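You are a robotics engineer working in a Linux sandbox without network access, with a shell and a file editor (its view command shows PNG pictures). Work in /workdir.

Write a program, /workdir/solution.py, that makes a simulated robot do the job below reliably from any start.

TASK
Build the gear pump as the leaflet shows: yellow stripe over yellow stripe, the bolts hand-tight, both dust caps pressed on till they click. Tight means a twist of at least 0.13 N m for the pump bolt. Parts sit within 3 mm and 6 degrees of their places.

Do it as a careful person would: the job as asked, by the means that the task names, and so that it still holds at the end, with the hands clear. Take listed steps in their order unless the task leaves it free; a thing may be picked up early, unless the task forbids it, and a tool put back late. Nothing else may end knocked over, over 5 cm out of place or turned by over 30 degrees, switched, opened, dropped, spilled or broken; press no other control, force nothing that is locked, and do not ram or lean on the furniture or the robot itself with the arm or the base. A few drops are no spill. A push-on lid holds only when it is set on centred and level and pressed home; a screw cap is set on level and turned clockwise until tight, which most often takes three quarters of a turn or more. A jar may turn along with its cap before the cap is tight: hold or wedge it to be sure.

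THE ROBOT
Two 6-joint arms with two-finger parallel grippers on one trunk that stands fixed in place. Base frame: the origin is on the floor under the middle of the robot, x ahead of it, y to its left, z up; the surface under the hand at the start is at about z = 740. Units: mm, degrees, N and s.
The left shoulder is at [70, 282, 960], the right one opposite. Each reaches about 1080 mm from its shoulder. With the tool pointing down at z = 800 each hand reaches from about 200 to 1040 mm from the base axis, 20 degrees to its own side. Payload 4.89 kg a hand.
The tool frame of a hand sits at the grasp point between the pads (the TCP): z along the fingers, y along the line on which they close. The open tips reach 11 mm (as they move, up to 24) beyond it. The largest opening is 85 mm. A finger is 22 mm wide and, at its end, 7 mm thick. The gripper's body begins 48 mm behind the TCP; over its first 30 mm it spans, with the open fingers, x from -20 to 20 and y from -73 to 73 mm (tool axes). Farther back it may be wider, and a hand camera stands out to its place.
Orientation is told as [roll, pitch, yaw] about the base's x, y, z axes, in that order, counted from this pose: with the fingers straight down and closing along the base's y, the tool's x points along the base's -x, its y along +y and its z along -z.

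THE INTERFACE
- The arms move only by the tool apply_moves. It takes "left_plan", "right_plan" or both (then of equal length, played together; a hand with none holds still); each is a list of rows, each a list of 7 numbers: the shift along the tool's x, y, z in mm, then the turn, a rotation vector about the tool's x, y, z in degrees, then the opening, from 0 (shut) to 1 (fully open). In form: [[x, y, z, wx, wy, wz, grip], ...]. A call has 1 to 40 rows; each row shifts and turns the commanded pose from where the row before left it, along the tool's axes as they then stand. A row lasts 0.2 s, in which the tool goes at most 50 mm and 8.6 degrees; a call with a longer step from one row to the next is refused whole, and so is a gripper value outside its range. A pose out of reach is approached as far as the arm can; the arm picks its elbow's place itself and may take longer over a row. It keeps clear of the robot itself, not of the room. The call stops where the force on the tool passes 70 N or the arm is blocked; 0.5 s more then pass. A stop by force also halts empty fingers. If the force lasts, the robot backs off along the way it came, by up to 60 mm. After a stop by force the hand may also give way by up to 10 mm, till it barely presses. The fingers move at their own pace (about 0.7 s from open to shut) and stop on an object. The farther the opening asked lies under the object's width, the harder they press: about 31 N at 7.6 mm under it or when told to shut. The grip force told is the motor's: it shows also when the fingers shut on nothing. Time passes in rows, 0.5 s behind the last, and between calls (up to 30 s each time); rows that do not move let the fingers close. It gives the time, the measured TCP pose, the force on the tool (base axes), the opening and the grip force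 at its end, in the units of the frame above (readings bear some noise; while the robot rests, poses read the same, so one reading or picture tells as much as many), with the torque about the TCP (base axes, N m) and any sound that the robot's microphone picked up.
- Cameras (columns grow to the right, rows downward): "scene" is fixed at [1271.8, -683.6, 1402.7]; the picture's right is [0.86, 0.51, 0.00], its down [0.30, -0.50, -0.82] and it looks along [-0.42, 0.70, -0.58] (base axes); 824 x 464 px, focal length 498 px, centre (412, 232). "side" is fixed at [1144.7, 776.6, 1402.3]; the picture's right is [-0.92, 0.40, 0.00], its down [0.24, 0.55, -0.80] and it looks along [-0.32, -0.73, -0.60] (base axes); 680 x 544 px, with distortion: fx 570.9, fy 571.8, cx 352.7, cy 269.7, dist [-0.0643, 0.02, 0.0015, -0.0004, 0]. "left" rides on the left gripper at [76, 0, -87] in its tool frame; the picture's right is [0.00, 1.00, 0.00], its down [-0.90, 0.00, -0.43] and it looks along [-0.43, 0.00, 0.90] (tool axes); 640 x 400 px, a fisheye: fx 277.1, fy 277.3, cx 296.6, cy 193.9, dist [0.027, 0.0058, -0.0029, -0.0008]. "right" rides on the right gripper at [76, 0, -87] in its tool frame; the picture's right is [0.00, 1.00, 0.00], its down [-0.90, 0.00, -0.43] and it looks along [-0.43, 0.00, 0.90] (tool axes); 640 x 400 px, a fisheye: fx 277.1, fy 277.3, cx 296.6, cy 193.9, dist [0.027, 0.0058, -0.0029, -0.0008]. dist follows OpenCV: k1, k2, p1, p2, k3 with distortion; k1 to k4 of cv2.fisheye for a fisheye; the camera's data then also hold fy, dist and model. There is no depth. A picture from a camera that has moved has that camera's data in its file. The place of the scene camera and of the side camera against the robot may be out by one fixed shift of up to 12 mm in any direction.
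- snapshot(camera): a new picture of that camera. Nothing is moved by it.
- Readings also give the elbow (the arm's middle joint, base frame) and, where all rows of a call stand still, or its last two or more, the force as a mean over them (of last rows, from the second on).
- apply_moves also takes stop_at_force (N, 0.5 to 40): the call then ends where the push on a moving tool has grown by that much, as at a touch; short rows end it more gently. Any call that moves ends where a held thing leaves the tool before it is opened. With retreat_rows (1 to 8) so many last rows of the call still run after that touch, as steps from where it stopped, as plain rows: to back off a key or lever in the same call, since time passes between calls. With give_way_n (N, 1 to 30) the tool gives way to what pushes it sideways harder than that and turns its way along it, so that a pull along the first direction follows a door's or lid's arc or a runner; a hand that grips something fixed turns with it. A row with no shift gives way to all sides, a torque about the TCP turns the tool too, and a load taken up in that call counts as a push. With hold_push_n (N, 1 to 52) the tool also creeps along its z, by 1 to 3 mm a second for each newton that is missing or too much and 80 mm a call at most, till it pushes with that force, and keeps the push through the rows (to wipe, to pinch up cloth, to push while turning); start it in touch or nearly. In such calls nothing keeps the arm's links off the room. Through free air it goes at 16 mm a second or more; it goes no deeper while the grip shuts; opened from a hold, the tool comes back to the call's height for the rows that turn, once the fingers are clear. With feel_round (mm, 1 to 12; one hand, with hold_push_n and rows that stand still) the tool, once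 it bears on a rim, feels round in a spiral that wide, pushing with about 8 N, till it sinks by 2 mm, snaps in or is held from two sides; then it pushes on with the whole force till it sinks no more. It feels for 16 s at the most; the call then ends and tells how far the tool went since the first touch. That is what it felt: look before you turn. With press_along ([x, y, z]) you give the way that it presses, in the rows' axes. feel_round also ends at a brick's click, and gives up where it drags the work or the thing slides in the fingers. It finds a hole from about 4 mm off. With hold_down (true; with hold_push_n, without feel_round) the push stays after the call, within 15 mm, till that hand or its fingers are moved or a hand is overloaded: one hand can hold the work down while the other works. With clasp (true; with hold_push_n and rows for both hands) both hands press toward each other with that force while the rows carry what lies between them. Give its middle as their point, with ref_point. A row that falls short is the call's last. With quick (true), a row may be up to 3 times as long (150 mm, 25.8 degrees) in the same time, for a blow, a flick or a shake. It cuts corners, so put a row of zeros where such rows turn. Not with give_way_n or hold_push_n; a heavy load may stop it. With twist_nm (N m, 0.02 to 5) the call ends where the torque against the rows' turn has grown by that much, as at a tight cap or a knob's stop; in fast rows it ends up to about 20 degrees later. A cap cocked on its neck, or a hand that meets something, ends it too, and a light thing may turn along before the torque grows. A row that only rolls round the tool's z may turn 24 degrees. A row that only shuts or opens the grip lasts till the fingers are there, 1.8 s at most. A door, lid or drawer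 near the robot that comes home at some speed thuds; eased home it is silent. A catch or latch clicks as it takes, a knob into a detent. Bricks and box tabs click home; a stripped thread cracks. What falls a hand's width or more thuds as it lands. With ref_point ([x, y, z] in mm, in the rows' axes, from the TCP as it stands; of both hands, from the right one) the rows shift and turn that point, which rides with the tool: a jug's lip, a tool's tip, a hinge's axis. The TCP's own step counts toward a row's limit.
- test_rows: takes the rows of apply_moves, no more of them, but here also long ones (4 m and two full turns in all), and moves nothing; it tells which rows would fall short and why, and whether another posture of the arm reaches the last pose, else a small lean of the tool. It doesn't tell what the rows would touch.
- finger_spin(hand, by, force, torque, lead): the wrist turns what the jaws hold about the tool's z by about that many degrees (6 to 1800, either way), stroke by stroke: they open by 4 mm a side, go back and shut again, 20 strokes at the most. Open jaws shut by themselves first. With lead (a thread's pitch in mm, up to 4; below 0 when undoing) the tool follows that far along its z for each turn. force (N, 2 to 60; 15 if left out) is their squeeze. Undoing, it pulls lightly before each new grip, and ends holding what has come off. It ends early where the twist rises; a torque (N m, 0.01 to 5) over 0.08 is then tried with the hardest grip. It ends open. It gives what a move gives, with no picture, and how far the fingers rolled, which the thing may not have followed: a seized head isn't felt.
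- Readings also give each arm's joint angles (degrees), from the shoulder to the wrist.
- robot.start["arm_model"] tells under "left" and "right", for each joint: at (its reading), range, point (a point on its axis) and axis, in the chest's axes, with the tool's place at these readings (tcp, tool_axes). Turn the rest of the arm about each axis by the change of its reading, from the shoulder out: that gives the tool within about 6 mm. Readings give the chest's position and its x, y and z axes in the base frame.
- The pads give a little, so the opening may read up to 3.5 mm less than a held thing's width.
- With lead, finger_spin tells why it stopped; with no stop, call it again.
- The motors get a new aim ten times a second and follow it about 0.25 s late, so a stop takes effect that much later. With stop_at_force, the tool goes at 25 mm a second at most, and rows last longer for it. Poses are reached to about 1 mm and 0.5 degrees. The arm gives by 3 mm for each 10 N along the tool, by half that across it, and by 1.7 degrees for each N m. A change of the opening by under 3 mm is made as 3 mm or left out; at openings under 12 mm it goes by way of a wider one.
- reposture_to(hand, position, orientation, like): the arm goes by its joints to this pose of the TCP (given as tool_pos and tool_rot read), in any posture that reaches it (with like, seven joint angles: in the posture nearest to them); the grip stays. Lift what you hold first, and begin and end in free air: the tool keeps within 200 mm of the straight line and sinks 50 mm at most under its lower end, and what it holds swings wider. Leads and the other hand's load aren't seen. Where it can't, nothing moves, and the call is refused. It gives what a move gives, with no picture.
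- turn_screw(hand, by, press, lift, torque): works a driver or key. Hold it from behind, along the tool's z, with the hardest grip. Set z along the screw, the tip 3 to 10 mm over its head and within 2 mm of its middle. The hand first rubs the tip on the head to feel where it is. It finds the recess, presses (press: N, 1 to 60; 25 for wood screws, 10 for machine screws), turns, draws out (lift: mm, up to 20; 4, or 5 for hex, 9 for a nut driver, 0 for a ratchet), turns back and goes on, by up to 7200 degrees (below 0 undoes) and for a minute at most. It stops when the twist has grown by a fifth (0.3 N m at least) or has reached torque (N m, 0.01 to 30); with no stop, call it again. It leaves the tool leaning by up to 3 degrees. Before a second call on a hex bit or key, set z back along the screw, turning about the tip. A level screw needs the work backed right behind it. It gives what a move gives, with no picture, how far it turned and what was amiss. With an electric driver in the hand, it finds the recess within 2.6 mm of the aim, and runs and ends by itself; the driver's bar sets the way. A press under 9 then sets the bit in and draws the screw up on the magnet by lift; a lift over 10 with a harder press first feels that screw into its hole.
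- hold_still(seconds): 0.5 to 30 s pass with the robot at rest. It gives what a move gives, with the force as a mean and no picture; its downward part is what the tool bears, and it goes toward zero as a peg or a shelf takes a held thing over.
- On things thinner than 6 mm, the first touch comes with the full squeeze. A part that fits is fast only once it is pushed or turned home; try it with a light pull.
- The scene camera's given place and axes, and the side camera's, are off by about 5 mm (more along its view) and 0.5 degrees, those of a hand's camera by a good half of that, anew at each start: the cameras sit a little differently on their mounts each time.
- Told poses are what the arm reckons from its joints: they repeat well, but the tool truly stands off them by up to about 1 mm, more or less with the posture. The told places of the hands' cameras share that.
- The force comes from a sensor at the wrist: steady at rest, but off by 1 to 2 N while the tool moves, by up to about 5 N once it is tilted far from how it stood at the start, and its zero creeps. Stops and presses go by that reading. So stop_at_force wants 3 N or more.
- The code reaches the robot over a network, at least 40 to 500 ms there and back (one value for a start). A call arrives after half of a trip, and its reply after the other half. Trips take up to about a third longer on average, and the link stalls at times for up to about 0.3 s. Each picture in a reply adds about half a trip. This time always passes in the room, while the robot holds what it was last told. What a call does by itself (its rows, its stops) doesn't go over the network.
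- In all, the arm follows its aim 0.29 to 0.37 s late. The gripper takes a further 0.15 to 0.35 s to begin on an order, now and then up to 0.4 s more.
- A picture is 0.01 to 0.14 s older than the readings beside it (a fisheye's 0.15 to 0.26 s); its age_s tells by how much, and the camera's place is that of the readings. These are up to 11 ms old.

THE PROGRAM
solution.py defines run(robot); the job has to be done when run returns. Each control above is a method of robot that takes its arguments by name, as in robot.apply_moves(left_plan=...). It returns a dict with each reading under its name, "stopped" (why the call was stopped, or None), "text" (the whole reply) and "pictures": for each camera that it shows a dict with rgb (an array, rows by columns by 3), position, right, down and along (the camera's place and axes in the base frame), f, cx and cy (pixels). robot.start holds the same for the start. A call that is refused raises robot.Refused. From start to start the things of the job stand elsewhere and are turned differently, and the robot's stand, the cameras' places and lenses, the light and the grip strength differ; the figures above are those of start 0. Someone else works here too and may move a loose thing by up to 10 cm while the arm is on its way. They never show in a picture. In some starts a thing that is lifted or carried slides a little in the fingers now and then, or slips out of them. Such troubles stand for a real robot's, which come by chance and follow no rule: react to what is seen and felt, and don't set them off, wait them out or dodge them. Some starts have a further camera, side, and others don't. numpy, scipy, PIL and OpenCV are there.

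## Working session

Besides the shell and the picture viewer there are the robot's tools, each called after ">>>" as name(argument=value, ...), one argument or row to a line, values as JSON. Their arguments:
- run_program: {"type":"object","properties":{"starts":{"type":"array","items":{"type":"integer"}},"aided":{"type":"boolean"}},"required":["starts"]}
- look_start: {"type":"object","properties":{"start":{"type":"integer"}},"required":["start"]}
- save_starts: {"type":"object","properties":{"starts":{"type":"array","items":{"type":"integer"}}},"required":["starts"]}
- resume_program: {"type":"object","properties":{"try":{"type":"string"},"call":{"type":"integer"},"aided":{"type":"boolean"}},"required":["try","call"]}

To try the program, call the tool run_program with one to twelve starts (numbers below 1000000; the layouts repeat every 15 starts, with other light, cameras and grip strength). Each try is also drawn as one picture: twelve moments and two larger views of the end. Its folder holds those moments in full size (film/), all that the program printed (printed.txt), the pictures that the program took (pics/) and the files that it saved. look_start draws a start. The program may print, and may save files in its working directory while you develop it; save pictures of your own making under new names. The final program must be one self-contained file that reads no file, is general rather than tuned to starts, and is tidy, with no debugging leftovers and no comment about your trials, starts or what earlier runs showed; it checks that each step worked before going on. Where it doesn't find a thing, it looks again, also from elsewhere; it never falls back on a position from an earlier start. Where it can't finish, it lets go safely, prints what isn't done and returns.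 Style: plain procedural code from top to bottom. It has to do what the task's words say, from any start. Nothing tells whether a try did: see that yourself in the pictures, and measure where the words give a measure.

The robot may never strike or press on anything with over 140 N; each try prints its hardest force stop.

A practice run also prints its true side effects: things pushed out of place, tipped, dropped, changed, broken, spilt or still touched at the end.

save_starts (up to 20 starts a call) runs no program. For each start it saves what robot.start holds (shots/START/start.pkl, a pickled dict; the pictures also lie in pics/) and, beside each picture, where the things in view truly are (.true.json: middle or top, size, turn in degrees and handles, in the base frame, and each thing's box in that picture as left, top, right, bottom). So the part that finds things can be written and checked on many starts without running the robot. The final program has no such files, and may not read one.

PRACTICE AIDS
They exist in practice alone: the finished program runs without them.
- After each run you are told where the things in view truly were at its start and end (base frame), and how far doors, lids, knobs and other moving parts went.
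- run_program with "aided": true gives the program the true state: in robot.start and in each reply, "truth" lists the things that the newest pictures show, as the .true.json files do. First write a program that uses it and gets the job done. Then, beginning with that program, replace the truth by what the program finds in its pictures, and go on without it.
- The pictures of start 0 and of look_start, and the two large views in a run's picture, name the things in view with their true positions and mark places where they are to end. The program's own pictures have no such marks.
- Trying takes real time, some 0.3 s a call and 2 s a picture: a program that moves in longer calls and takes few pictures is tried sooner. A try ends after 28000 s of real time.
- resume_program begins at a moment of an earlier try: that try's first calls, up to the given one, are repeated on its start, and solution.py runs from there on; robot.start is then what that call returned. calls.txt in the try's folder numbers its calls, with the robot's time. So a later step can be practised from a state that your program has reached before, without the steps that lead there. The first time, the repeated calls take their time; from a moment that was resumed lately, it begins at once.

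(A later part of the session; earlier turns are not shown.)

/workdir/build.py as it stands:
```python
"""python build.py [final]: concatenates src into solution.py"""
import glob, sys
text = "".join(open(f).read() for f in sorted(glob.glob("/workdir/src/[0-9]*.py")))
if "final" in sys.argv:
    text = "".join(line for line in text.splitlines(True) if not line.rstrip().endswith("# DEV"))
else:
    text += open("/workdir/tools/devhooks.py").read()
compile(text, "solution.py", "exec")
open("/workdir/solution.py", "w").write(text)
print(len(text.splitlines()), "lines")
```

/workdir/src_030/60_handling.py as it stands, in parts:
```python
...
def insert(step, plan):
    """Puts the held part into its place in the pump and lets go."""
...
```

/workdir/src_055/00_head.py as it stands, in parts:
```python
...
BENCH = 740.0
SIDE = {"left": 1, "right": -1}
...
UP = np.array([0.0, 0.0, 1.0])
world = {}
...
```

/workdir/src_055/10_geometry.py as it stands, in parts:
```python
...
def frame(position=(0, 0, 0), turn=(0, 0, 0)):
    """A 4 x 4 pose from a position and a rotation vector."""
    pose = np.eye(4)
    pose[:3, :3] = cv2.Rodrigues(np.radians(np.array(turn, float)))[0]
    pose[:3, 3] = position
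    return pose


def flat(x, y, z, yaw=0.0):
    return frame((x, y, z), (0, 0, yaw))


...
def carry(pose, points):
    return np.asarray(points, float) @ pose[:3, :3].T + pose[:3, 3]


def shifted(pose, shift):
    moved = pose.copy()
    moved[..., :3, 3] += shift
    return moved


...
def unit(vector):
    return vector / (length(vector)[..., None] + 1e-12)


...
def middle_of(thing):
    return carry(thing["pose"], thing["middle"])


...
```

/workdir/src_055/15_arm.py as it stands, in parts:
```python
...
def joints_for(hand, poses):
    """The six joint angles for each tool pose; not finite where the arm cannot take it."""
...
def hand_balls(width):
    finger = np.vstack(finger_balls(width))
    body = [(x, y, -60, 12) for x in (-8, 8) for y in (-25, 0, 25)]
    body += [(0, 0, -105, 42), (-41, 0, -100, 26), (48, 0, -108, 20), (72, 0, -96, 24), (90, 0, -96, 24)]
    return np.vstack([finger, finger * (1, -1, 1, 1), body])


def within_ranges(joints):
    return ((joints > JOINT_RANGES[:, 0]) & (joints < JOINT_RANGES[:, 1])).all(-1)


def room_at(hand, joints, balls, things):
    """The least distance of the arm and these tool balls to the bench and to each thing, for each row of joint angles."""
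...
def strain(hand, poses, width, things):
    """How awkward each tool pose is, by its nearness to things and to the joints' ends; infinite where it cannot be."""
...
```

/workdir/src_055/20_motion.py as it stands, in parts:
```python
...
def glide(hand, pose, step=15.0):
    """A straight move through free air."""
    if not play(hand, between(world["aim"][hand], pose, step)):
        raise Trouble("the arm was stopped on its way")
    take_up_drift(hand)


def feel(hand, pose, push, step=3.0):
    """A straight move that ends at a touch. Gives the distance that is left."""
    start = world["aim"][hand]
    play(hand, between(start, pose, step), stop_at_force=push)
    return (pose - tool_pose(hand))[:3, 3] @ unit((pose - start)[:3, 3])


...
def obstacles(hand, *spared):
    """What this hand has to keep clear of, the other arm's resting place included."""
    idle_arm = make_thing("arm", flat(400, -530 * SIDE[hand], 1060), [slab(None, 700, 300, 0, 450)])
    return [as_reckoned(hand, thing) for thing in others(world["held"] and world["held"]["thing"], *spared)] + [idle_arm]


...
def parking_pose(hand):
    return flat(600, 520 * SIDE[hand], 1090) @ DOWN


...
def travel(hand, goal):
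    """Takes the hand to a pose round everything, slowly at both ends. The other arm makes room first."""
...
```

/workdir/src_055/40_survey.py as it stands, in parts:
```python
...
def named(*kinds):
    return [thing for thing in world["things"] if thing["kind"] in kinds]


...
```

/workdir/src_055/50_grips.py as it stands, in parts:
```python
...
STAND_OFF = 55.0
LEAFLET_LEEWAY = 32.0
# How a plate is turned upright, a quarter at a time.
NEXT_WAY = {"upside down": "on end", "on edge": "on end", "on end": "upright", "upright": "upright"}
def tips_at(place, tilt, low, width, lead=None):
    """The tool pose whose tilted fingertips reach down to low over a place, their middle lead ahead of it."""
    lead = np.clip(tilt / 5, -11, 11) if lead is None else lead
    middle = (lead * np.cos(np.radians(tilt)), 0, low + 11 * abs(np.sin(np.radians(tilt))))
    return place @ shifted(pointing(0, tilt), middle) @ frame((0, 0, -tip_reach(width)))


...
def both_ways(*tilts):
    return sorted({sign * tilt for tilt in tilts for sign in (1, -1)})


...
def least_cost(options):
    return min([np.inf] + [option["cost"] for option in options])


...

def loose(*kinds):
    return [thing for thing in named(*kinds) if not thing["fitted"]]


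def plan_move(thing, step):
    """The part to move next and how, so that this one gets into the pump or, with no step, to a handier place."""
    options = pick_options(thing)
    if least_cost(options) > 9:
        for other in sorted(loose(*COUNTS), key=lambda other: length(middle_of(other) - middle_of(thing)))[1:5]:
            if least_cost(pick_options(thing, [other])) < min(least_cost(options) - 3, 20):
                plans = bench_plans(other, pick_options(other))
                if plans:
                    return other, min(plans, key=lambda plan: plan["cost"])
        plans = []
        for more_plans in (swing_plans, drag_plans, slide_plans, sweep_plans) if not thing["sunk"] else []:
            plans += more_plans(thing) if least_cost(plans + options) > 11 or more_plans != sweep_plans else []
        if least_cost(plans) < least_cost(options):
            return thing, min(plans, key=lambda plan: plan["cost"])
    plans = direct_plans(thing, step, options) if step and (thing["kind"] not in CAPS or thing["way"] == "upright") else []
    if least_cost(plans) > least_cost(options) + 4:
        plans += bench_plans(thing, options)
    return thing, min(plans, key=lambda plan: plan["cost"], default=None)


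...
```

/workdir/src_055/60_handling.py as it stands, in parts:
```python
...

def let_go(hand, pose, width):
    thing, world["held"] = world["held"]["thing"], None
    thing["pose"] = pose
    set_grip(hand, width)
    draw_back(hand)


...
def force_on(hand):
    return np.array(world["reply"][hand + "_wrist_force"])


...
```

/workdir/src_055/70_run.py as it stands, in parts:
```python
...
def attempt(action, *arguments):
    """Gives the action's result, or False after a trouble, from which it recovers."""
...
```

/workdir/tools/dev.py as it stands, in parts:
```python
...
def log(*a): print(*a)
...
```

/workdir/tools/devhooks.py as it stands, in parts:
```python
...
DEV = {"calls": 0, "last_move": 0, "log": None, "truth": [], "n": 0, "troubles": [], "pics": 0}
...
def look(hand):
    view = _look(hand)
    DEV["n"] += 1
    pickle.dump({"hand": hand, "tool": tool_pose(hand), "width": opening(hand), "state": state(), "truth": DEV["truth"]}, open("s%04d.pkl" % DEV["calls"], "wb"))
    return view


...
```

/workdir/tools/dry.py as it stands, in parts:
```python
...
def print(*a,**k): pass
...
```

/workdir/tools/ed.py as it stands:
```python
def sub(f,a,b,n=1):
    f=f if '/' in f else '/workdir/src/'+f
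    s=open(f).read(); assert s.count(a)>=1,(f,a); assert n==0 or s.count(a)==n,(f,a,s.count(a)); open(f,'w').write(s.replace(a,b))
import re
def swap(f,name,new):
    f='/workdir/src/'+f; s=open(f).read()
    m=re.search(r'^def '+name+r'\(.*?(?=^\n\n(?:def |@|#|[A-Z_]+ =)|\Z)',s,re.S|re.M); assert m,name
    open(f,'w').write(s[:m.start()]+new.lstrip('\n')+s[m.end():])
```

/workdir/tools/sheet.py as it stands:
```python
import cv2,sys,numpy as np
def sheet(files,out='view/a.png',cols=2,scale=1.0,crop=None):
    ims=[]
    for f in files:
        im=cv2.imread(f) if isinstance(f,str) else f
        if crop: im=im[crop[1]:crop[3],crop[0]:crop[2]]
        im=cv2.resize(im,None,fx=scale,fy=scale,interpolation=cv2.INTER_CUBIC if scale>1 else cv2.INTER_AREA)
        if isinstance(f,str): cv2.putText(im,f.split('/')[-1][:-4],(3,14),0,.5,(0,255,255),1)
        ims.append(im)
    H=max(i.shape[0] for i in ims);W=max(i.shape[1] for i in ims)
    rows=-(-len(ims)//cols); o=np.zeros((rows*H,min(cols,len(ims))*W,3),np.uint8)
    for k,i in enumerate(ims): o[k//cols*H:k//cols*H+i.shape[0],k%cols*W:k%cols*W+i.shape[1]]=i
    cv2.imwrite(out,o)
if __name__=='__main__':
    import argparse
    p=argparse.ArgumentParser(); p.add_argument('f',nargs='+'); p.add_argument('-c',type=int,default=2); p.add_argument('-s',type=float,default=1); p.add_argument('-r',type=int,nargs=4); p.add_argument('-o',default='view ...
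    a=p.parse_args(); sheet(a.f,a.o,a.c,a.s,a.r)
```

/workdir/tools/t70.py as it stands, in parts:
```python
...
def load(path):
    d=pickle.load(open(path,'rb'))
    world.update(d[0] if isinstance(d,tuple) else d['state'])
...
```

View /workdir/view/ends.png

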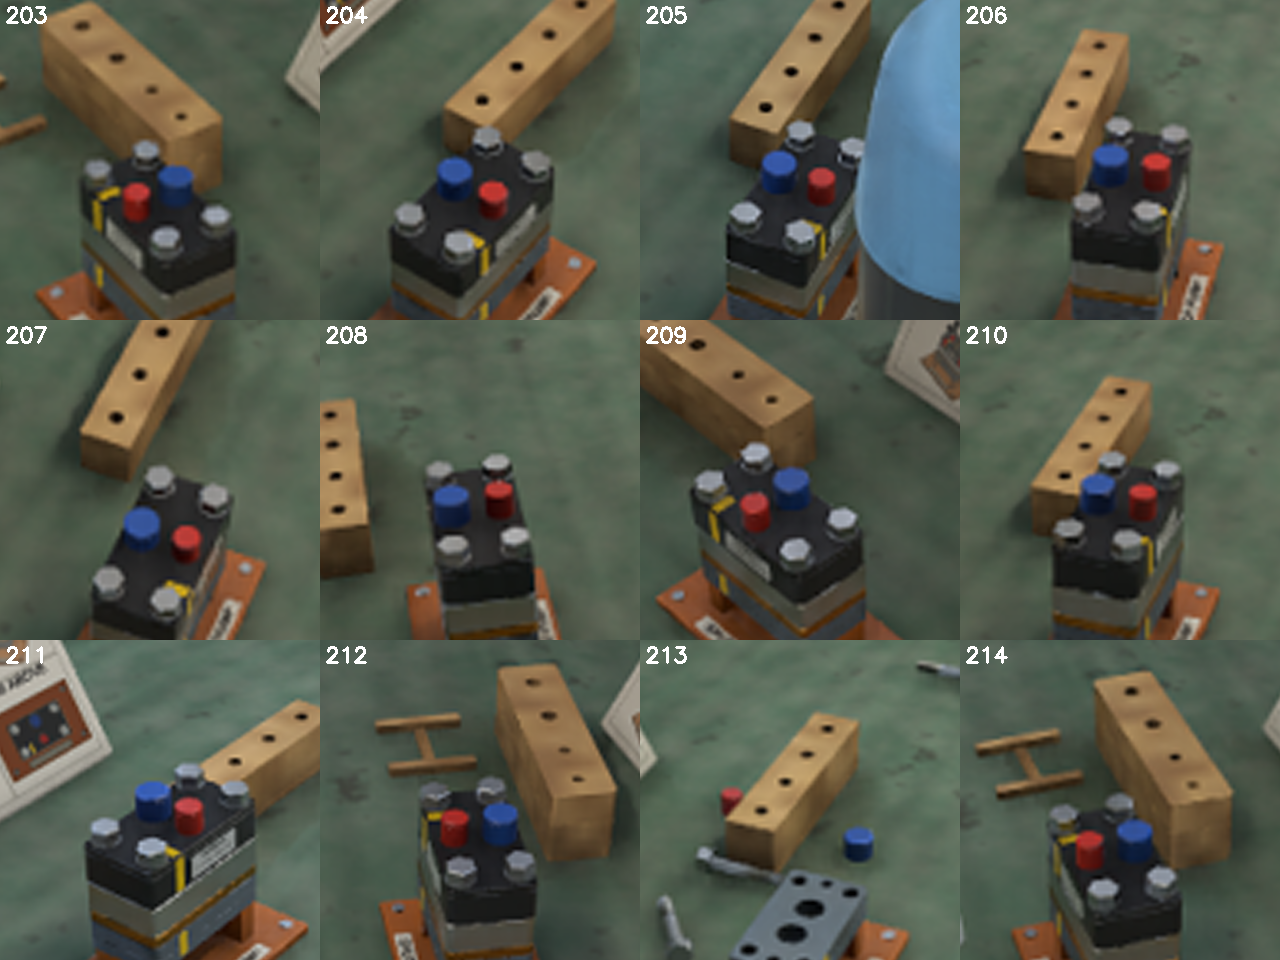

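```bash
cd /workdir && cat src/20_motion.py; cat tools/devhooks.py; cat tools/exp1.py | head -40
```

```text
# ---------------------------------------------------------------- talking to the robot

def note(reply):
    world["reply"] = reply
    world["sounds"] += str(reply.get("heard", ""))
    return reply


def tool_pose(hand):
    reply = world["reply"]
    pose = frame(reply[hand + "_tool_pos"])
    pose[:3, :3] = Rotation.from_euler("xyz", reply[hand + "_tool_rot"], degrees=True).as_matrix()
    return pose @ DOWN


def opening(hand):
    return world["reply"][hand + "_width"]


def play(hand, poses, **options):
    """Runs the commanded pose through these poses. Gives False where the robot stopped early."""
    for first in range(0, len(poses), 40):
        way = np.array([world["aim"][hand], *poses[first:first + 40]])
        steps = inverse(way[:-1]) @ way[1:]
        rows = np.c_[steps[:, :3, 3], turn_of(steps), np.full(len(steps), min(world["grip"][hand] / 85, 1))]
        reply = note(world["robot"].apply_moves(**{hand + "_plan": rows.tolist()}, **options))
        world["aim"][hand], reached = way[-1], tool_pose(hand)
        if reply["stopped"] or "hold_push_n" in options:
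            line = unit(way[-1, :3, 3] - way[0, :3, 3])
            on_line = shifted(way[-1], line * ((reached - way[-1])[:3, 3] @ line))
            distance, angle = gap(on_line, reached)
            world["aim"][hand] = on_line if "stop_at_force" in options and distance < 1.5 and angle < 2 else reached
        if "blocked" in str(reply["stopped"]):
            raise Trouble("the arm was blocked")
        if "left the tool" in str(reply["stopped"]) and world["held"] and world["grip"][hand] < world["held"]["grip"]["width"]:
            raise Trouble("the " + world["held"]["thing"]["kind"] + " has left the fingers")
        if reply["stopped"]:
            return False
    return True


def take_up_drift(hand):
    """In free air: draws the reckoned commanded pose toward the measured one."""
    aim, reached = world["aim"][hand], tool_pose(hand)
    distance, angle = gap(aim, reached)
    share = 1.0 if distance > 1.5 or angle > 1.2 else 0.4
    world["aim"][hand] = shifted(aim @ frame(turn=share * turn_of(inverse(aim) @ reached)), share * (reached - aim)[:3, 3])


def glide(hand, pose, step=15.0):
    """A straight move through free air."""
    if not play(hand, between(world["aim"][hand], pose, step)):
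        raise Trouble("the arm was stopped on its way")
    take_up_drift(hand)


def feel(hand, pose, push, step=3.0):
    """A straight move that ends at a touch. Gives the distance that is left."""
    start = world["aim"][hand]
    play(hand, between(start, pose, step), stop_at_force=push)
    return (pose - tool_pose(hand))[:3, 3] @ unit((pose - start)[:3, 3])


def press(hand, poses, push, **options):
    """Runs through these poses while pushing straight down."""
    play(hand, poses, hold_push_n=push, press_along=(-world["aim"][hand][2, :3]).tolist(), **options)


def set_grip(hand, width):
    world["grip"][hand] = width
    play(hand, [world["aim"][hand]])


def as_reckoned(hand, thing):
    """The two hands reckon the pump's place a little differently. Gives a thing where this hand has to expect it."""
    if thing["fitted"]:
        tightened = thing["kind"] == "bolt" and thing["fitted"] not in world["steps"]
        return dict(thing, pose=raised(seat_pose(hand, thing["fitted"]), -BOLT_TRAVEL * tightened))
    if thing["kind"] == "base" and hand in world["pump"]:
        return dict(thing, pose=raised(world["pump"][hand], min(BENCH - world["pump"][hand][2, 3], 0)))
    return thing


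def obstacles(hand, *spared):
    """What this hand has to keep clear of, the other arm's resting place included."""
    idle_arm = make_thing("arm", flat(400, -530 * SIDE[hand], 1060), [slab(None, 700, 300, 0, 450)])
    return [as_reckoned(hand, thing) for thing in others(world["held"] and world["held"]["thing"], *spared)] + [idle_arm]


def carried_balls(hand):
    """Balls that enclose the hand and what it holds."""
    held = world["held"]
    if not held:
        return np.vstack([hand_balls(opening(hand)), hand_balls(world["grip"][hand])])
    skin = carry(held["pose"], skin_of(held["thing"]["kind"]))
    return np.vstack([hand_balls(opening(hand)), np.c_[skin, np.zeros(len(skin))]])


def parking_pose(hand):
    return flat(600, 520 * SIDE[hand], 1090) @ DOWN


def route_to(hand, goal):
    """A free way to a pose, if need be straight up at first or by way of the hand's parking place."""
    start, balls, things = world["aim"][hand], carried_balls(hand), obstacles(hand)
    choices = [[start, goal], [start, parking_pose(hand), goal]]
    if np.isfinite(strain(hand, raised(start, 25)[None], opening(hand), things)[0]):
        choices.insert(1, [raised(start, 25), goal])
    for stops in choices:
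        legs = [find_route(hand, a, b, balls, things, bool(world["held"])) for a, b in zip(stops, stops[1:])]
        if all(leg is not None for leg in legs):
            return np.concatenate([[start, *between(start, stops[0], 3)], *legs])
    world["failed"].append(goal)
    raise Trouble("no free way for the arm")


def travel(hand, goal):
    """Takes the hand to a pose round everything, slowly at both ends. The other arm makes room first."""
    if world["busy"] not in (None, hand):
        park(world["busy"])
    world["busy"] = hand
    route = route_to(hand, goal)
    distance, angle = gap(route[:-1], route[1:])
    gone = np.cumsum(distance)
    pace, turn_pace = (18, 6) if world["held"] else (36, 7.5)
    rows = np.cumsum(np.maximum(distance / np.minimum(pace, 8 + 0.35 * np.minimum(gone, gone[-1] - gone)), angle / turn_pace))
    chosen = [route[0]] + [route[1:][rows <= row][-1] for row in np.arange(1, rows[-1]) if rows[0] <= row] + [goal]
    if not play(hand, [pose for a, b in zip(chosen, chosen[1:]) for pose in between(a, b, 48, 8.4)]):
        raise Trouble("the arm was stopped on its way")
    take_up_drift(hand)
    distance, angle = gap(world["aim"][hand], goal)
    if distance > 15 or angle > 8:
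        raise Trouble("the arm fell short")
    if distance > 1.5 or angle > 1.2:
        glide(hand, goal)


def park(hand):
    travel(hand, parking_pose(hand))
    world["busy"] = None


def failures_like(tools):
    """A cost for each tool pose that is like one which has failed."""
    return sum(1.5 * (sum(gap(tools.reshape(-1, 4, 4), tool)) < 25).reshape(tools.shape[:-2]) for tool in world["failed"])


def easiest(hand, poses, width, extra=0.0):
    """The tool pose that is least awkward and near at hand, with its cost."""
    with np.errstate(invalid="ignore"):
        far = np.nan_to_num(abs(joints_for(hand, poses) - joints_for(hand, world["aim"][hand])).max(1))
    cost = strain(hand, poses, width, obstacles(hand)) + far / 400 + failures_like(poses) + extra
    return poses[np.argmin(cost)], cost.min()


def look(hand):
    note(world["robot"].hold_still(seconds=0.5))
    picture = world["robot"].snapshot(camera=hand)["pictures"][hand]
    return make_view(hand, picture, tool_pose(hand), opening(hand))


def slant_of(poses, point):
    """The tangent of the angle from the vertical under which the hand's camera sees a point given in the tool's frame."""
    ray = poses[..., :3, :3] @ (np.array(point) - CAMERA_PLACE)
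    return length(ray[..., :2]) / np.maximum(-ray[..., 2], 1)


def viewpoint(hand, point, distance, views):
    """A tool pose for a steep look at a point, from farther off if need be and unlike these views, with its cost."""
    settings = np.array(list(itertools.product(range(0, 360, 15), (-55, -45, -35, -25, -12, 0, 15, 30), (0, 50, 110))))
    poses = np.array([shifted(pointing(yaw, tilt), point) @ frame((0, 0, -distance - more)) for yaw, tilt, more in settings])
    rays = unit(poses[:, :3, :3] @ CAMERA_PLACE + poses[:, :3, 3] - point)
    alike = sum(3 * np.maximum(1 - length(rays - unit(eye_of(view) - point)) / 0.7, 0) for view in views)
    return easiest(hand, poses, 85, slant_of(poses, (0, 0, distance)) ** 2 + alike + settings[:, 2] / 20)


def looks_at(point, distance, count, hands=SIDE):
    """Views of a point from unlike sides, each by whichever of these hands has the better one."""
    views = []
    for _ in range(count):
        pose, cost, hand = min(((*viewpoint(hand, point, distance, views), hand) for hand in hands),
                               key=lambda choice: choice[1] + 1.5 * (choice[2] != world["busy"]))
        if not np.isfinite(cost):
            raise Trouble("no place to look from")
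        travel(hand, pose)
        if world["grip"][hand] < 85:
            set_grip(hand, 85)
        views.append(look(hand))
    return views


# ---- development hooks
import os, sys, json, pickle, time, traceback
np.set_printoptions(precision=2, suppress=True, linewidth=200)
DEV = {"calls": 0, "last_move": 0, "log": None, "truth": [], "n": 0, "troubles": [], "pics": 0}
NAMES = {'bronze bushing': 'bushing', 'dowel pin': 'dowel', 'gear housing': 'housing', 'pump cover': 'cover', 'blue dust cap': 'blue cap', 'red dust cap': 'red cap', 'pump bolt': 'bolt'}


def log(*a):
    if DEV["log"] is None:
        DEV["log"] = open("log.txt", "a")
    print("%4d %6.0f" % (DEV["calls"], world["reply"].get("t", 0)), *a, file=DEV["log"], flush=True)


class Watch:
    def __init__(self, robot):
        self.robot, self.start, self.Refused = robot, robot.start, robot.Refused

    def __getattr__(self, name):
        def call(**k):
            DEV["calls"] += 1
            r = getattr(self.robot, name)(**k)
            if name == "apply_moves":
                DEV["last_move"] = DEV["calls"]
            if name == "snapshot":
                DEV["pics"] += 1
            if r.get("truth"):
                DEV["truth"] = r["truth"]
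            if r.get("heard") or (r.get("stopped") and not k.get("stop_at_force")) or (r.get("stopped") and "as much as was asked" not in r["stopped"]):
                log("   !!", name, "stopped:", r.get("stopped"), "heard:", r.get("heard"), r.get((world["busy"] or "left") + "_tool_pos") if "left the" in str(r.get("stopped")) else "")
            odd = {key: v for key, v in r.items() if "reach" in key or "short" in key or "leant" in key}
            if odd:
                log("   !!", odd)
            return r
        return call


def watch(robot):
    return Watch(robot)


def true_near(thing):
    T = DEV["truth"]
    T = T.get("things", []) if isinstance(T, dict) else T
    T = [t for t in T if isinstance(t, dict) and NAMES.get(t.get("name"), t.get("name")) == thing["kind"] and "centre" in t]
    t = min(T, key=lambda t: length(np.array(t["centre"]) - middle_of(thing)), default=None)
    return "true %s%s" % (np.array(t["centre"]), " tilt %s" % t["tilt"] if t["tilt"] else "") if t else ""


def log_true(thing, tool, pose):
    T = DEV["truth"]
    T = T.get("things", []) if isinstance(T, dict) else T
    T = [t for t in T if NAMES.get(t.get("name"), t.get("name")) == thing["kind"]]
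    mid = carry(tool @ pose, thing["middle"])
    if T:
        t = min(T, key=lambda t: length(np.array(t["centre"]) - mid))
        off = np.array(t["centre"]) - mid
        log("   true in hand: world", off, "tool", off @ tool[:3, :3], "tilt", t["tilt"], "SLID" if 1.9 < length(off) < 40 else "")


def log_trouble():
    tb = traceback.extract_tb(sys.exc_info()[2])
    text = str(sys.exc_info()[1]) + " @ " + ">".join(f.name for f in tb[1:]) + ("" if sys.exc_info()[0] is Trouble else " CRASH " + traceback.format_exc())
    DEV["troubles"].append((len(STEPS) - len(world["steps"]), text))
    log("  TROUBLE", text)


def log_map():
    for t in world["things"]:
        log("  map", t["kind"], middle_of(t), "%.0f" % yaw_of(t["pose"]), "%.2f" % t.get("score", 0))


def keep_view(view, thing, pose, name):
    points = outline_of(thing, pose, eye_of(view), [])[0]
    if not len(points):
        return
    uv = project(view, carry(pose, points))
    c, h = (uv.min(0) + uv.max(0)) / 2, (uv.max(0) - uv.min(0)).max() / 2 + 12
    s = 200 / h
    M = np.array([[s, 0, -(c[0] - h) * s], [0, s, -(c[1] - h) * s]])
    im = cv2.warpAffine(np.ascontiguousarray(np.clip(view["rgb"] * (105, 125, 110), 0, 255).astype(np.uint8)[:, :, ::-1]), M, (400, 400), flags=cv2.INTER_CUBIC)
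    for q in uv @ M[:, :2].T + M[:, 2]:
        cv2.circle(im, (int(round(q[0])), int(round(q[1]))), 1, (255, 0, 255), -1)
    cv2.imwrite("v%04d_%s_%s.jpg" % (DEV["calls"], name, thing["kind"].replace(" ", "")), im)


def state():
    return {k: v for k, v in world.items() if k not in ("robot", "reply")}


def checkpoint(n):
    if DEV["last_move"] != DEV["calls"]:
        play(world["busy"] or "left", [world["aim"][world["busy"] or "left"]])
    pickle.dump((state(), DEV["calls"]), open("w%02d.pkl" % n if n >= 0 else "wmap.pkl", "wb"))
    log("STEP", n, world["steps"][0][0], "cpu %.0f" % time.process_time())
    if n == DEV.get("stop"):
        raise Trouble("dev stop")


def resumed():
    if os.path.exists("/workdir/dev.json"):
        DEV.update(json.load(open("/workdir/dev.json")))
    if world["reply"].get("t", 0) < 1:
        return False
    for path in DEV["resume"].split():
        saved, DEV["calls"] = pickle.load(open(path, "rb"))
        if all(gap(saved["aim"][h], tool_pose(h))[0] < 2.5 for h in SIDE):
            break
    log("resumed", path)
    DEV["skip early"] = "wmap" not in path
    DEV["last_move"] = DEV["calls"]
    world.update(saved)
    upgrade()
    return True


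def upgrade():
    world.setdefault("surveys", 1)
    for t in world["things"]:
        if t["kind"] == "base":
            t["pieces"] = PIECES["base"]
        if "floor" in t and "on" not in t:
            t.update(make_rest(t["way"], t["floor"], named("tall rack")[0] if t["floor"] > BENCH + 20 and not t["fitted"] else None))
    if not named("rail"):
        world["things"] += [make_thing("rail", flat(x, 0, BENCH), [slab(None, 70, 1800, 0, 88)]) for x in world["bench"][:, 0] + (-45, 45)]


def summary():
    log("END", len(world["steps"]), "left; pics", DEV["pics"], "cpu %.0f" % time.process_time())


_look = look


def look(hand):
    view = _look(hand)
    DEV["n"] += 1
    pickle.dump({"hand": hand, "tool": tool_pose(hand), "width": opening(hand), "state": state(), "truth": DEV["truth"]}, open("s%04d.pkl" % DEV["calls"], "wb"))
    return view


_learn_the_bench, _fetch_early, _do_step, _check_the_map = learn_the_bench, fetch_early, do_step, check_the_map


def learn_the_bench():
    if not resumed():
        _learn_the_bench()
        log_map()
        checkpoint(-1)
    return True


def check_the_map():
    if not DEV.get("skip early"):
        _check_the_map()


def fetch_early():
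    if not DEV.get("skip early"):
        _fetch_early()
    if DEV.get("only early"):
        world["steps"] = []


def do_step(step):
    global PATIENCE
    checkpoint(len(STEPS) - len(world["steps"]))
    if not DEV.get("inject"):
        return _do_step(step)
    PATIENCE, DEV["armed"] = 2, int(RNG.uniform() < DEV["inject"].get(step[0], DEV["inject"]["all"])) * DEV.get("again", 1)
    if DEV.get("from"):
        DEV.setdefault("first", DEV["from"][RNG.integers(len(DEV["from"]))])
        DEV["armed"] *= STEPS.index(step) >= DEV["first"]
    try:
        _do_step(step)
    except Trouble:
        log("  GAVE UP")
        if step[0] in PLATES or "gear" in step[0]:
            raise
        if loose(step[0]):
            lost = [t for t in loose(step[0]) if t.get("confirmed")]
            for t in lost[:1]:
                t["kind"] = "lost"


RNG = np.random.default_rng()
_play, _finish_part = play, finish_part


def play(hand, poses, **options):
    if DEV.get("armed") and world["held"] and sys._getframe(1).f_code.co_name == "travel" and (not DEV.get("near") or sys._getframe(2).f_code.co_name == "fit"):
        DEV["armed"] -= 1
        world["troubles"] = []
        k, grip = int(RNG.integers(len(poses))), world["grip"][hand]
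        if DEV.get("near"):
            k = int(RNG.choice(np.nonzero(length(((np.array(poses) @ world["held"]["pose"])[:, :2, 3] - world["pump"][hand][:2, 3])) < DEV["near"])[0]))
        if k > 36:
            _play(hand, poses[:k - 30])
            poses, k = poses[k - 30:], 30
        way = np.array([world["aim"][hand], *poses[:k + 3]])
        steps = inverse(way[:-1]) @ way[1:]
        grips = np.where(np.arange(len(steps)) < k, grip, world["held"]["grip"]["width"] + 12)
        note(world["robot"].apply_moves(**{hand + "_plan": np.c_[steps[:, :3, 3], turn_of(steps), np.minimum(grips / 85, 1)].tolist()}))
        world["aim"][hand], world["grip"][hand] = tool_pose(hand), grips[-1]
        set_grip(hand, grips[-1] + 5)
        log("   INJECT", (tool_pose(hand) @ world["held"]["pose"])[:3, 3], "pump", (inverse(world["pump"][hand]) @ tool_pose(hand) @ world["held"]["pose"])[:3, 3])
        set_grip(hand, grip)
        return False
    return _play(hand, poses, **options)


def finish_part(step):
    if DEV.get("inject") and step[0] == "bolt":
        return True
    return _finish_part(step)


def say(text):
    r = world["robot"].snapshot(camera="scene")
    T = [t for t in r["truth"] if t["name"] in ("pump bolt",) and t["centre"][2] > 790 and t["centre"][0] > 860 and t["centre"][1] > -100]
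    P = [t["centre"] for t in r["truth"] if t["name"] in ("pump cover", "gear housing", "wear plate")]
    print(text, tool_pose("right")[:3, 3], force_on("right"), opening("right"), [(t["centre"], t["yaw"], t["tilt"]) for t in T], np.ravel(P).astype(int), flush=True)


def build():
    saved, DEV["calls"] = pickle.load(open("/workdir/runs/036_start112/made.pkl", "rb"))
    world.update(saved)
    hand = "right"
    world["grip"]["right"] = 0
    say("start")
    set_grip(hand, 28)
    say("open")
    world["robot"].hold_still(seconds=1)
    say("later")
    draw_back(hand)
    say("back")
    raise Trouble("end")


def clear_the_hands():
    pass
```

```bash
cd /workdir && python - <<'EOF'
import sys; sys.path.insert(0,'tools')
from ed import *
sub('50_grips.py','''LEAFLET_LEEWAY = 32.0
''','''LEAFLET_LEEWAY, CLUTTER_LEEWAY = 32.0, 46.0
''')
sub('50_grips.py','''def loose(*kinds):''','''def nudge_plan(clutter):
    """How to push a piece of clutter away from the pump at its foot, by no more than its leeway."""
    middle, plans = carry(clutter["pose"], clutter["pieces"][0]["middle"]) * (1, 1, 0), []
    way = np.sign(middle - world["pump"]["left"][:3, 3]) * (0, 1, 0)
    face, shift = middle - clutter["pieces"][0]["half"][1] * way, CLUTTER_LEEWAY * way
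    tools = np.array([tips_at(flat(*face, sign * 90 * way[1]), sign * tilt, BENCH + 5, 28, -11 * sign)
                      for sign in (1, -1) for tilt in (30, 37, 44, 51, 58)])
    stages = {share: dict(clutter, pose=shifted(clutter["pose"], share * shift), nudged=True) for share in (0, 0.5, 1)}
    blocked = clutter.get("nudged") or ((middle + shift)[1] - world["bench"][:, 1] + (-50, 50)).prod() > 0
    for hand in SIDE:
        costs = sum(strain(hand, shifted(tools, share * shift - 8 * way), 28, obstacles(hand, clutter) + [stage]) for share, stage in stages.items())
        plans.append({"move": nudge, "hand": hand, "tool": tools[costs.argmin()], "shift": shift, "clutter": clutter, "then": stages[1],
                      "cost": np.inf if blocked else 20 + costs.min()})
    return min(plans, key=lambda plan: plan["cost"])


def nudge_plans(thing):
    """The last resort: ways to push clutter aside so that an elbow gets past it."""
    things, plans = world["things"], []
    for plan in [nudge_plan(clutter) for clutter in named("clutter")]:
        world["things"] = [plan["then"] if other is plan["clutter"] else other for other in things]
        onward = (least_cost(more_plans(thing)) for more_plans in (pick_options, swing_plans, drag_plans, slide_plans, sweep_plans))
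        plans += [plan] if np.isfinite(plan["cost"]) and any(map(np.isfinite, onward)) else []
    world["things"] = things
    return plans


def loose(*kinds):''')
sub('50_grips.py','''        if least_cost(plans) < least_cost(options):
            return thing''','''        plans += nudge_plans(thing) if np.isinf(least_cost(plans + options)) and not thing["sunk"] else []
        if least_cost(plans) < least_cost(options):
            return thing''')
sub('60_handling.py','''def let_go(hand''','''def nudge(_, plan):
    """Pushes a piece of clutter aside with both fingertips, so that it keeps its heading."""
    hand, clutter, way = plan["hand"], plan["clutter"], unit(plan["shift"])
    world["grip"][hand] = 28
    travel(hand, shifted(plan["tool"], -15 * way))
    left = feel(hand, shifted(plan["tool"], plan["shift"]), 20, 2)
    log("   nudged, left %.1f" % left, force_on(hand))  # DEV
    clutter.update(pose=shifted(clutter["pose"], plan["shift"] - left * way), nudged=True)
    glide(hand, shifted(plan["tool"], -15 * way), 6)


def let_go(hand''')
EOF
cat > tools/t124.py <<'EOF'
"""nudge plans on the saved maps"""
exec(open('/workdir/tools/dev.py').read())
for path in sys.argv[1:]:
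    world.update(pickle.load(open(path,'rb'))[0]); world['failed']=[]
    for c in named('clutter'):
        p=nudge_plan(c); cs=carry(c['pose'],c['corners'])
        print(path[5:18],cs.min(0),cs.max(0),p['hand'],'%.1f'%p['cost'],p['tool'][:3,3],p['tool'][:3,2],p['shift'],world['bench'][:,1])
    if '198' in path or '168' in path:
        t=max(loose('bushing'),key=lambda t:middle_of(t)[0])
        t['pose']=shifted(t['pose'],(np.array([1114,-261,750])-middle_of(t))*(1,1,0))
        t0=time.time(); m,p=plan_move(t,None); print('  ->',p and p['move'].__name__,time.time()-t0)
        if p:
            p['clutter'].update(p['then']); m,p=plan_move(t,None); print('  ->',p and (p['move'].__name__,p['cost']),time.time()-t0)
EOF
python tools/t124.py runs/054_start*/wmap.pkl runs/052_start168/wmap.pkl
```

```text
054_start191/ [ 458. -650.  740.] [ 534. -496.  989.] left inf [ 496.   -474.69  770.9 ] [ 0.   -0.5  -0.87] [ -0. -46.  -0.] [-688.  686.]
054_start191/ [448. 464. 740.] [542. 674. 989.] left inf [495.   442.69 770.9 ] [ 0.    0.5  -0.87] [-0. 46. -0.] [-688.  686.]
054_start192/ [ 460. -650.  740.] [ 538. -496.  989.] left inf [ 499.   -474.69  770.9 ] [ 0.   -0.5  -0.87] [ -0. -46.  -0.] [-688.  686.]
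054_start192/ [448. 464. 740.] [542. 674. 989.] left inf [495.   442.69 770.9 ] [ 0.    0.5  -0.87] [-0. 46. -0.] [-688.  686.]
054_start193/ [1156. -560.  740.] [1246. -362.  989.] left inf [1201.   -340.69  770.9 ] [ 0.   -0.5  -0.87] [  0. -46.  -0.] [-592.  788.]
054_start193/ [1166.  598.  740.] [1246.  730.  989.] left inf [1206.    576.69  770.9 ] [ 0.    0.5  -0.87] [ 0. 46. -0.] [-592.  788.]
054_start194/ [ 448. -650.  740.] [ 536. -498.  989.] left inf [ 492.   -476.69  770.9 ] [ 0.   -0.5  -0.87] [ -0. -46.  -0.] [-688.  686.]
054_start194/ [448. 464. 740.] [540. 674. 989.] left inf [494.   442.69 770.9 ] [ 0.    0.5  -0.87] [-0. 46. -0.] [-688.  686.]
054_start195/ [ 448. -648.  740.] [ 536. -496.  989.] left inf [ 492.   -474.69  770.9 ] [ 0.   -0.5  -0.87] [ -0. -46.  -0.] [-688.  686.]
054_start195/ [448. 464. 740.] [544. 672. 989.] left inf [496.   442.69 770.9 ] [ 0.    0.5  -0.87] [-0. 46. -0.] [-688.  686.]
054_start196/ [ 448. -648.  740.] [ 534. -494.  989.] left inf [ 491.   -472.69  770.9 ] [ 0.   -0.5  -0.87] [ -0. -46.  -0.] [-682.  686.]
054_start196/ [448. 464. 740.] [540. 674. 989.] left inf [494.   442.69 770.9 ] [ 0.    0.5  -0.87] [-0. 46. -0.] [-682.  686.]
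054_start197/ [1168.  396.  740.] [1246.  508.  989.] left inf [1207.    374.69  770.9 ] [ 0.    0.5  -0.87] [ 0. 46. -0.] [-784.  590.]
054_start197/ [1162. -638.  740.] [1246. -566.  989.] left inf [1204.   -544.69  770.9 ] [ 0.   -0.5  -0.87] [  0. -46.  -0.] [-784.  590.]
054_start198/ [ 448. -524.  740.] [ 534. -396.  989.] left inf [ 491.   -374.69  770.9 ] [ 0.   -0.5  -0.87] [ -0. -46.  -0.] [-592.  788.]
054_start198/ [448. 564. 740.] [550. 784. 989.] left inf [499.   542.69 770.9 ] [ 0.    0.5  -0.87] [-0. 46. -0.] [-592.  788.]
  -> None 0.8786923885345459
054_start199/ [1156. -632.  740.] [1246. -464.  989.] left inf [1201.   -442.69  770.9 ] [ 0.   -0.5  -0.87] [  0. -46.  -0.] [-688.  686.]
054_start199/ [1162.  498.  740.] [1246.  622.  989.] left inf [1204.    476.69  770.9 ] [ 0.    0.5  -0.87] [ 0. 46. -0.] [-688.  686.]
054_start200/ [1154. -560.  740.] [1246. -362.  989.] left inf [1200.   -340.69  770.9 ] [ 0.   -0.5  -0.87] [  0. -46.  -0.] [-592.  788.]
054_start200/ [1166.  600.  740.] [1246.  730.  989.] left inf [1206.    578.69  770.9 ] [ 0.    0.5  -0.87] [ 0. 46. -0.] [-592.  788.]
054_start201/ [ 448. -650.  740.] [ 536. -498.  989.] left inf [ 492.   -476.69  770.9 ] [ 0.   -0.5  -0.87] [ -0. -46.  -0.] [-688.  686.]
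054_start201/ [448. 464. 740.] [540. 674. 989.] left inf [494.   442.69 770.9 ] [ 0.    0.5  -0.87] [-0. 46. -0.] [-688.  686.]
054_start202/ [ 448. -782.  740.] [ 560. -598.  989.] left inf [ 504.   -576.69  770.9 ] [ 0.   -0.5  -0.87] [ -0. -46.  -0.] [-784.  590.]
054_start202/ [448. 364. 740.] [540. 556. 989.] left inf [494.   342.69 770.9 ] [ 0.    0.5  -0.87] [-0. 46. -0.] [-784.  590.]
052_start168/ [ 448. -514.  740.] [ 534. -394.  989.] left inf [ 491.   -372.69  770.9 ] [ 0.   -0.5  -0.87] [ -0. -46.  -0.] [-586.  788.]
052_start168/ [448. 564. 740.] [542. 784. 989.] left inf [495.   542.69 770.9 ] [ 0.    0.5  -0.87] [-0. 46. -0.] [-586.  788.]
  -> None 0.8705012798309326
```

```bash
cd /workdir && cat > tools/t125.py <<'EOF'
exec(open('/workdir/tools/dev.py').read())
for path in sys.argv[1:]:
    world.update(pickle.load(open(path,'rb'))[0]); world['failed']=[]
    for clutter in named('clutter'):
        middle=carry(clutter["pose"], clutter["pieces"][0]["middle"]) * (1, 1, 0)
        way = np.sign(middle - world["pump"]["left"][:3, 3]) * (0, 1, 0)
        face, shift = middle - clutter["pieces"][0]["half"][1] * way, CLUTTER_LEEWAY * way
        hand='left' if way[1]>0 else 'right'
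        print(path,face,[(np.round(p['middle']-p['half']*way)[1],2*p['half'][2]) for p in clutter['pieces']][::4])
        for sign in (1,-1):
            for tilt in (20,30,37,44,51,58):
                tool=tips_at(flat(*face, sign * 90 * way[1]), sign * tilt, BENCH + 5, 28, -11 * sign)
                for share in (0,1):
                    j=joints_for(hand,shifted(tool,share*shift-8*way)[None]); things=obstacles(hand,clutter)+[dict(clutter,pose=shifted(clutter['pose'],share*shift))]
                    r=room_at(hand,j,hand_balls(28),things)[:,0]
                    print('  ',sign,tilt,share,j[0].round(),within_ranges(j)[0],(['bench']+[t['kind'] for t in things])[r.argmin()],'%.1f'%r.min())
EOF
python tools/t125.py runs/054_start198/wmap.pkl
```

```text
runs/054_start198/wmap.pkl [ 491. -396.    0.] [(np.float64(-396.0), np.float64(15.0)), (np.float64(-396.0), np.float64(39.0)), (np.float64(-400.0), np.float64(147.0)), (np.float64(-408.0), np.float64(171.0)), (np.float64(-418.0), np.float64(195.0)), (np.float64(-428.0), np.float64(219.0)), (np.float64(-454.0), np.float64(243.0))]
   1 20 0 [ -0.  23. 132. 155. 110.  90.] True clutter -3.6
   1 20 1 [ -6.  22. 134. 159. 110.  83.] True clutter -3.6
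   1 30 0 [  5.  26. 130. 153. 120.  96.] True rail -8.3
   1 30 1 [ -1.  26. 133. 159. 120.  89.] True rail -8.3
   1 37 0 [  9.  28. 128. 150. 127. 101.] True rail -12.9
   1 37 1 [  3.  28. 131. 157. 127.  93.] True rail -12.9
   1 44 0 [ 11.  31. 127. 147. 133. 106.] True rail -12.9
   1 44 1 [  6.  31. 130. 155. 134.  98.] True rail -12.9
   1 51 0 [ 14.  34. 124. 142. 139. 112.] True rail -12.9
   1 51 1 [  8.  34. 128. 152. 140. 103.] True rail -12.9
   1 58 0 [ 16.  37. 122. 135. 145. 118.] True bench -22.6
   1 58 1 [ 11.  37. 126. 147. 146. 109.] True bench -22.6
   -1 20 0 [ -0.  23. 132. 155. 110. -90.] True clutter -37.3
   -1 20 1 [ -6.  22. 134. 159. 110. -97.] True clutter -37.3
   -1 30 0 [  5.  26. 130. 153. 120. -84.] True clutter -16.6
   -1 30 1 [ -1.  26. 133. 159. 120. -91.] True clutter -16.6
   -1 37 0 [  9.  28. 128. 150. 127. -79.] True rail -12.9
   -1 37 1 [  3.  28. 131. 157. 127. -87.] True rail -12.9
   -1 44 0 [ 11.  31. 127. 147. 133. -74.] True rail -12.9
   -1 44 1 [  6.  31. 130. 155. 134. -82.] True rail -12.9
   -1 51 0 [ 14.  34. 124. 142. 139. -68.] True rail -12.9
   -1 51 1 [  8.  34. 128. 152. 140. -77.] True rail -12.9
   -1 58 0 [ 16.  37. 122. 135. 145. -62.] True rail -12.9
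   -1 58 1 [ 11.  37. 126. 147. 146. -71.] True rail -12.9
runs/054_start198/wmap.pkl [499. 564.   0.] [(np.float64(564.0), np.float64(15.0)), (np.float64(564.0), np.float64(63.0)), (np.float64(564.0), np.float64(183.0))]
   1 20 0 [-22.  24. 134. 166. 108.  66.] True clutter -3.9
   1 20 1 [-28.  25. 133. 168. 108.  61.] False clutter -3.9
   1 30 0 [-17.  28. 134. 171. 119.  71.] True rail -4.8
   1 30 1 [-23.  29. 134. 175. 117.  64.] True rail -4.8
   1 37 0 [-13.  31. 134. 175. 126.  73.] True leaflet -5.8
   1 37 1 [-20.  32. 134. 180. 125.  66.] True rail -4.9
   1 44 0 [-10.  35. 133. 178. 133.  76.] True leaflet -31.0
   1 44 1 [-16.  36. 133. 185. 132.  68.] True rail -4.9
   1 51 0 [ -8.  39. 132. 180. 140.  78.] True leaflet -32.2
   1 51 1 [-14.  41. 133. 190. 139.  69.] True rail -8.2
   1 58 0 [ -5.  43. 131. 182. 148.  80.] True bench -22.6
   1 58 1 [-11.  46. 131. 194. 146.  69.] True rail -35.8
   -1 20 0 [ -22.   24.  134.  166.  108. -114.] True clutter -49.3
   -1 20 1 [ -28.   25.  133.  168.  108. -119.] False clutter -49.3
   -1 30 0 [ -17.   28.  134.  171.  119. -109.] True clutter -24.6
   -1 30 1 [ -23.   29.  134.  175.  117. -116.] True clutter -24.6
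   -1 37 0 [ -13.   31.  134.  175.  126. -107.] True clutter -7.1
   -1 37 1 [ -20.   32.  134.  180.  125. -114.] True clutter -7.1
   -1 44 0 [ -10.   35.  133.  178.  133. -104.] True leaflet -31.0
   -1 44 1 [ -16.   36.  133.  185.  132. -112.] True rail -4.9
   -1 51 0 [  -8.   39.  132.  180.  140. -102.] True leaflet -32.2
   -1 51 1 [ -14.   41.  133.  190.  139. -111.] True rail -8.2
   -1 58 0 [  -5.   43.  131.  182.  148. -100.] True leaflet -21.5
   -1 58 1 [ -11.   46.  131.  194.  146. -111.] True rail -35.8
```

```bash
cd /workdir && python - <<'EOF'
import sys; sys.path.insert(0,'tools')
from ed import *
sub('50_grips.py','''    tools = np.array([tips_at(flat(*face, sign * 90 * way[1]), sign * tilt, BENCH + 5, 28, -11 * sign)
                      for sign in (1, -1) for tilt in (30, 37, 44, 51, 58)])
''','''    tools = np.array([tips_at(flat(*face[:2], BENCH + 11, sign * 90 * way[1]) @ frame(turn=(roll, 0, 0)), sign * tilt, 0, 28, -11 * sign)
                      for sign in (1, -1) for roll in both_ways(0, 10, 20) for tilt in (24, 28, 32, 37, 44, 51)])
''')
EOF
python tools/t124.py runs/054_start*/wmap.pkl runs/052_start168/wmap.pkl
```

```text
054_start191/ [ 458. -650.  740.] [ 534. -496.  989.] right 21.5 [ 504.41 -471.72  774.11] [-0.25 -0.69 -0.68] [ -0. -46.  -0.] [-688.  686.]
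054_start191/ [448. 464. 740.] [542. 674. 989.] left 21.8 [503.41 439.72 774.11] [-0.25  0.69 -0.68] [-0. 46. -0.] [-688.  686.]
054_start192/ [ 460. -650.  740.] [ 538. -496.  989.] right 21.7 [ 503.42 -473.04  776.05] [-0.14 -0.6  -0.79] [ -0. -46.  -0.] [-688.  686.]
054_start192/ [448. 464. 740.] [542. 674. 989.] left 21.5 [503.41 439.72 774.11] [-0.25  0.69 -0.68] [-0. 46. -0.] [-688.  686.]
054_start193/ [1156. -560.  740.] [1246. -362.  989.] left inf [1209.89 -342.37  775.43] [-0.31 -0.41 -0.86] [  0. -46.  -0.] [-592.  788.]
054_start193/ [1166.  598.  740.] [1246.  730.  989.] left inf [1197.11  578.37  775.43] [ 0.31  0.41 -0.86] [ 0. 46. -0.] [-592.  788.]
054_start194/ [ 448. -650.  740.] [ 536. -498.  989.] right 21.5 [ 500.41 -473.72  774.11] [-0.25 -0.69 -0.68] [ -0. -46.  -0.] [-688.  686.]
054_start194/ [448. 464. 740.] [540. 674. 989.] left 30.3 [494.   444.37 777.  ] [ 0.    0.41 -0.91] [-0. 46. -0.] [-688.  686.]
054_start195/ [ 448. -648.  740.] [ 536. -496.  989.] right 21.3 [ 500.41 -471.72  774.11] [-0.25 -0.69 -0.68] [ -0. -46.  -0.] [-688.  686.]
054_start195/ [448. 464. 740.] [544. 672. 989.] left 26.3 [496.   444.37 777.  ] [ 0.    0.41 -0.91] [-0. 46. -0.] [-688.  686.]
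054_start196/ [ 448. -648.  740.] [ 534. -494.  989.] right 21.5 [ 499.41 -469.72  774.11] [-0.25 -0.69 -0.68] [ -0. -46.  -0.] [-682.  686.]
054_start196/ [448. 464. 740.] [540. 674. 989.] left 21.5 [502.41 439.72 774.11] [-0.25  0.69 -0.68] [-0. 46. -0.] [-682.  686.]
054_start197/ [1168.  396.  740.] [1246.  508.  989.] left inf [1198.11  376.37  775.43] [ 0.31  0.41 -0.86] [ 0. 46. -0.] [-784.  590.]
054_start197/ [1162. -638.  740.] [1246. -566.  989.] left inf [1212.89 -546.37  775.43] [-0.31 -0.41 -0.86] [  0. -46.  -0.] [-784.  590.]
054_start198/ [ 448. -524.  740.] [ 534. -396.  989.] right 21.5 [ 499.7  -373.04  774.9 ] [-0.27 -0.6  -0.75] [ -0. -46.  -0.] [-592.  788.]
054_start198/ [448. 564. 740.] [550. 784. 989.] left 22.1 [503.48 542.19 776.42] [-0.15  0.53 -0.84] [-0. 46. -0.] [-592.  788.]
  -> nudge 1.8376731872558594
  -> ('fetch', np.float64(9.764327340641856)) 4.353707551956177
054_start199/ [1156. -632.  740.] [1246. -464.  989.] left inf [1209.89 -444.37  775.43] [-0.31 -0.41 -0.86] [  0. -46.  -0.] [-688.  686.]
054_start199/ [1162.  498.  740.] [1246.  622.  989.] left inf [1195.11  478.37  775.43] [ 0.31  0.41 -0.86] [ 0. 46. -0.] [-688.  686.]
054_start200/ [1154. -560.  740.] [1246. -362.  989.] left inf [1208.89 -342.37  775.43] [-0.31 -0.41 -0.86] [  0. -46.  -0.] [-592.  788.]
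054_start200/ [1166.  600.  740.] [1246.  730.  989.] left inf [1197.11  580.37  775.43] [ 0.31  0.41 -0.86] [ 0. 46. -0.] [-592.  788.]
054_start201/ [ 448. -650.  740.] [ 536. -498.  989.] right 21.5 [ 500.41 -473.72  774.11] [-0.25 -0.69 -0.68] [ -0. -46.  -0.] [-688.  686.]
054_start201/ [448. 464. 740.] [540. 674. 989.] left 30.3 [494.   444.37 777.  ] [ 0.    0.41 -0.91] [-0. 46. -0.] [-688.  686.]
054_start202/ [ 448. -782.  740.] [ 560. -598.  989.] left inf [ 512.89 -578.37  775.43] [-0.31 -0.41 -0.86] [ -0. -46.  -0.] [-784.  590.]
054_start202/ [448. 364. 740.] [540. 556. 989.] left 21.5 [502.41 339.72 774.11] [-0.25  0.69 -0.68] [-0. 46. -0.] [-784.  590.]
052_start168/ [ 448. -514.  740.] [ 534. -394.  989.] right 21.5 [ 499.7  -371.04  774.9 ] [-0.27 -0.6  -0.75] [ -0. -46.  -0.] [-586.  788.]
052_start168/ [448. 564. 740.] [542. 784. 989.] left 22.1 [499.48 542.19 776.42] [-0.15  0.53 -0.84] [-0. 46. -0.] [-586.  788.]
  -> nudge 1.938875675201416
  -> ('fetch', np.float64(9.953791065165689)) 4.378483772277832
```

```bash
cd /workdir && python - <<'EOF'
import sys; sys.path.insert(0,'tools')
from ed import *
sub('/workdir/tools/devhooks.py','''    if DEV.get("only early"):''','''    for clutter in named("clutter") if DEV.get("nudge all") else []:
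        plan = nudge_plan(clutter)
        log("  forced nudge", plan["hand"], plan["cost"], plan["tool"][:3, 3], plan["tool"][:3, 2])
        if np.isfinite(plan["cost"]):
            point = middle_of(clutter) * (1, 1, 0) + BENCH * UP
            attempt(lambda: (travel(plan["hand"], parking_pose(plan["hand"])), look(plan["hand"])))
            attempt(nudge, None, plan)
            attempt(lambda: (travel(plan["hand"], parking_pose(plan["hand"])), look(plan["hand"])))
    if DEV.get("only early"):''')
EOF
echo '{"nudge all": 1, "stop": 0}' > dev.json; python build.py
```

```text
2578 lines
```

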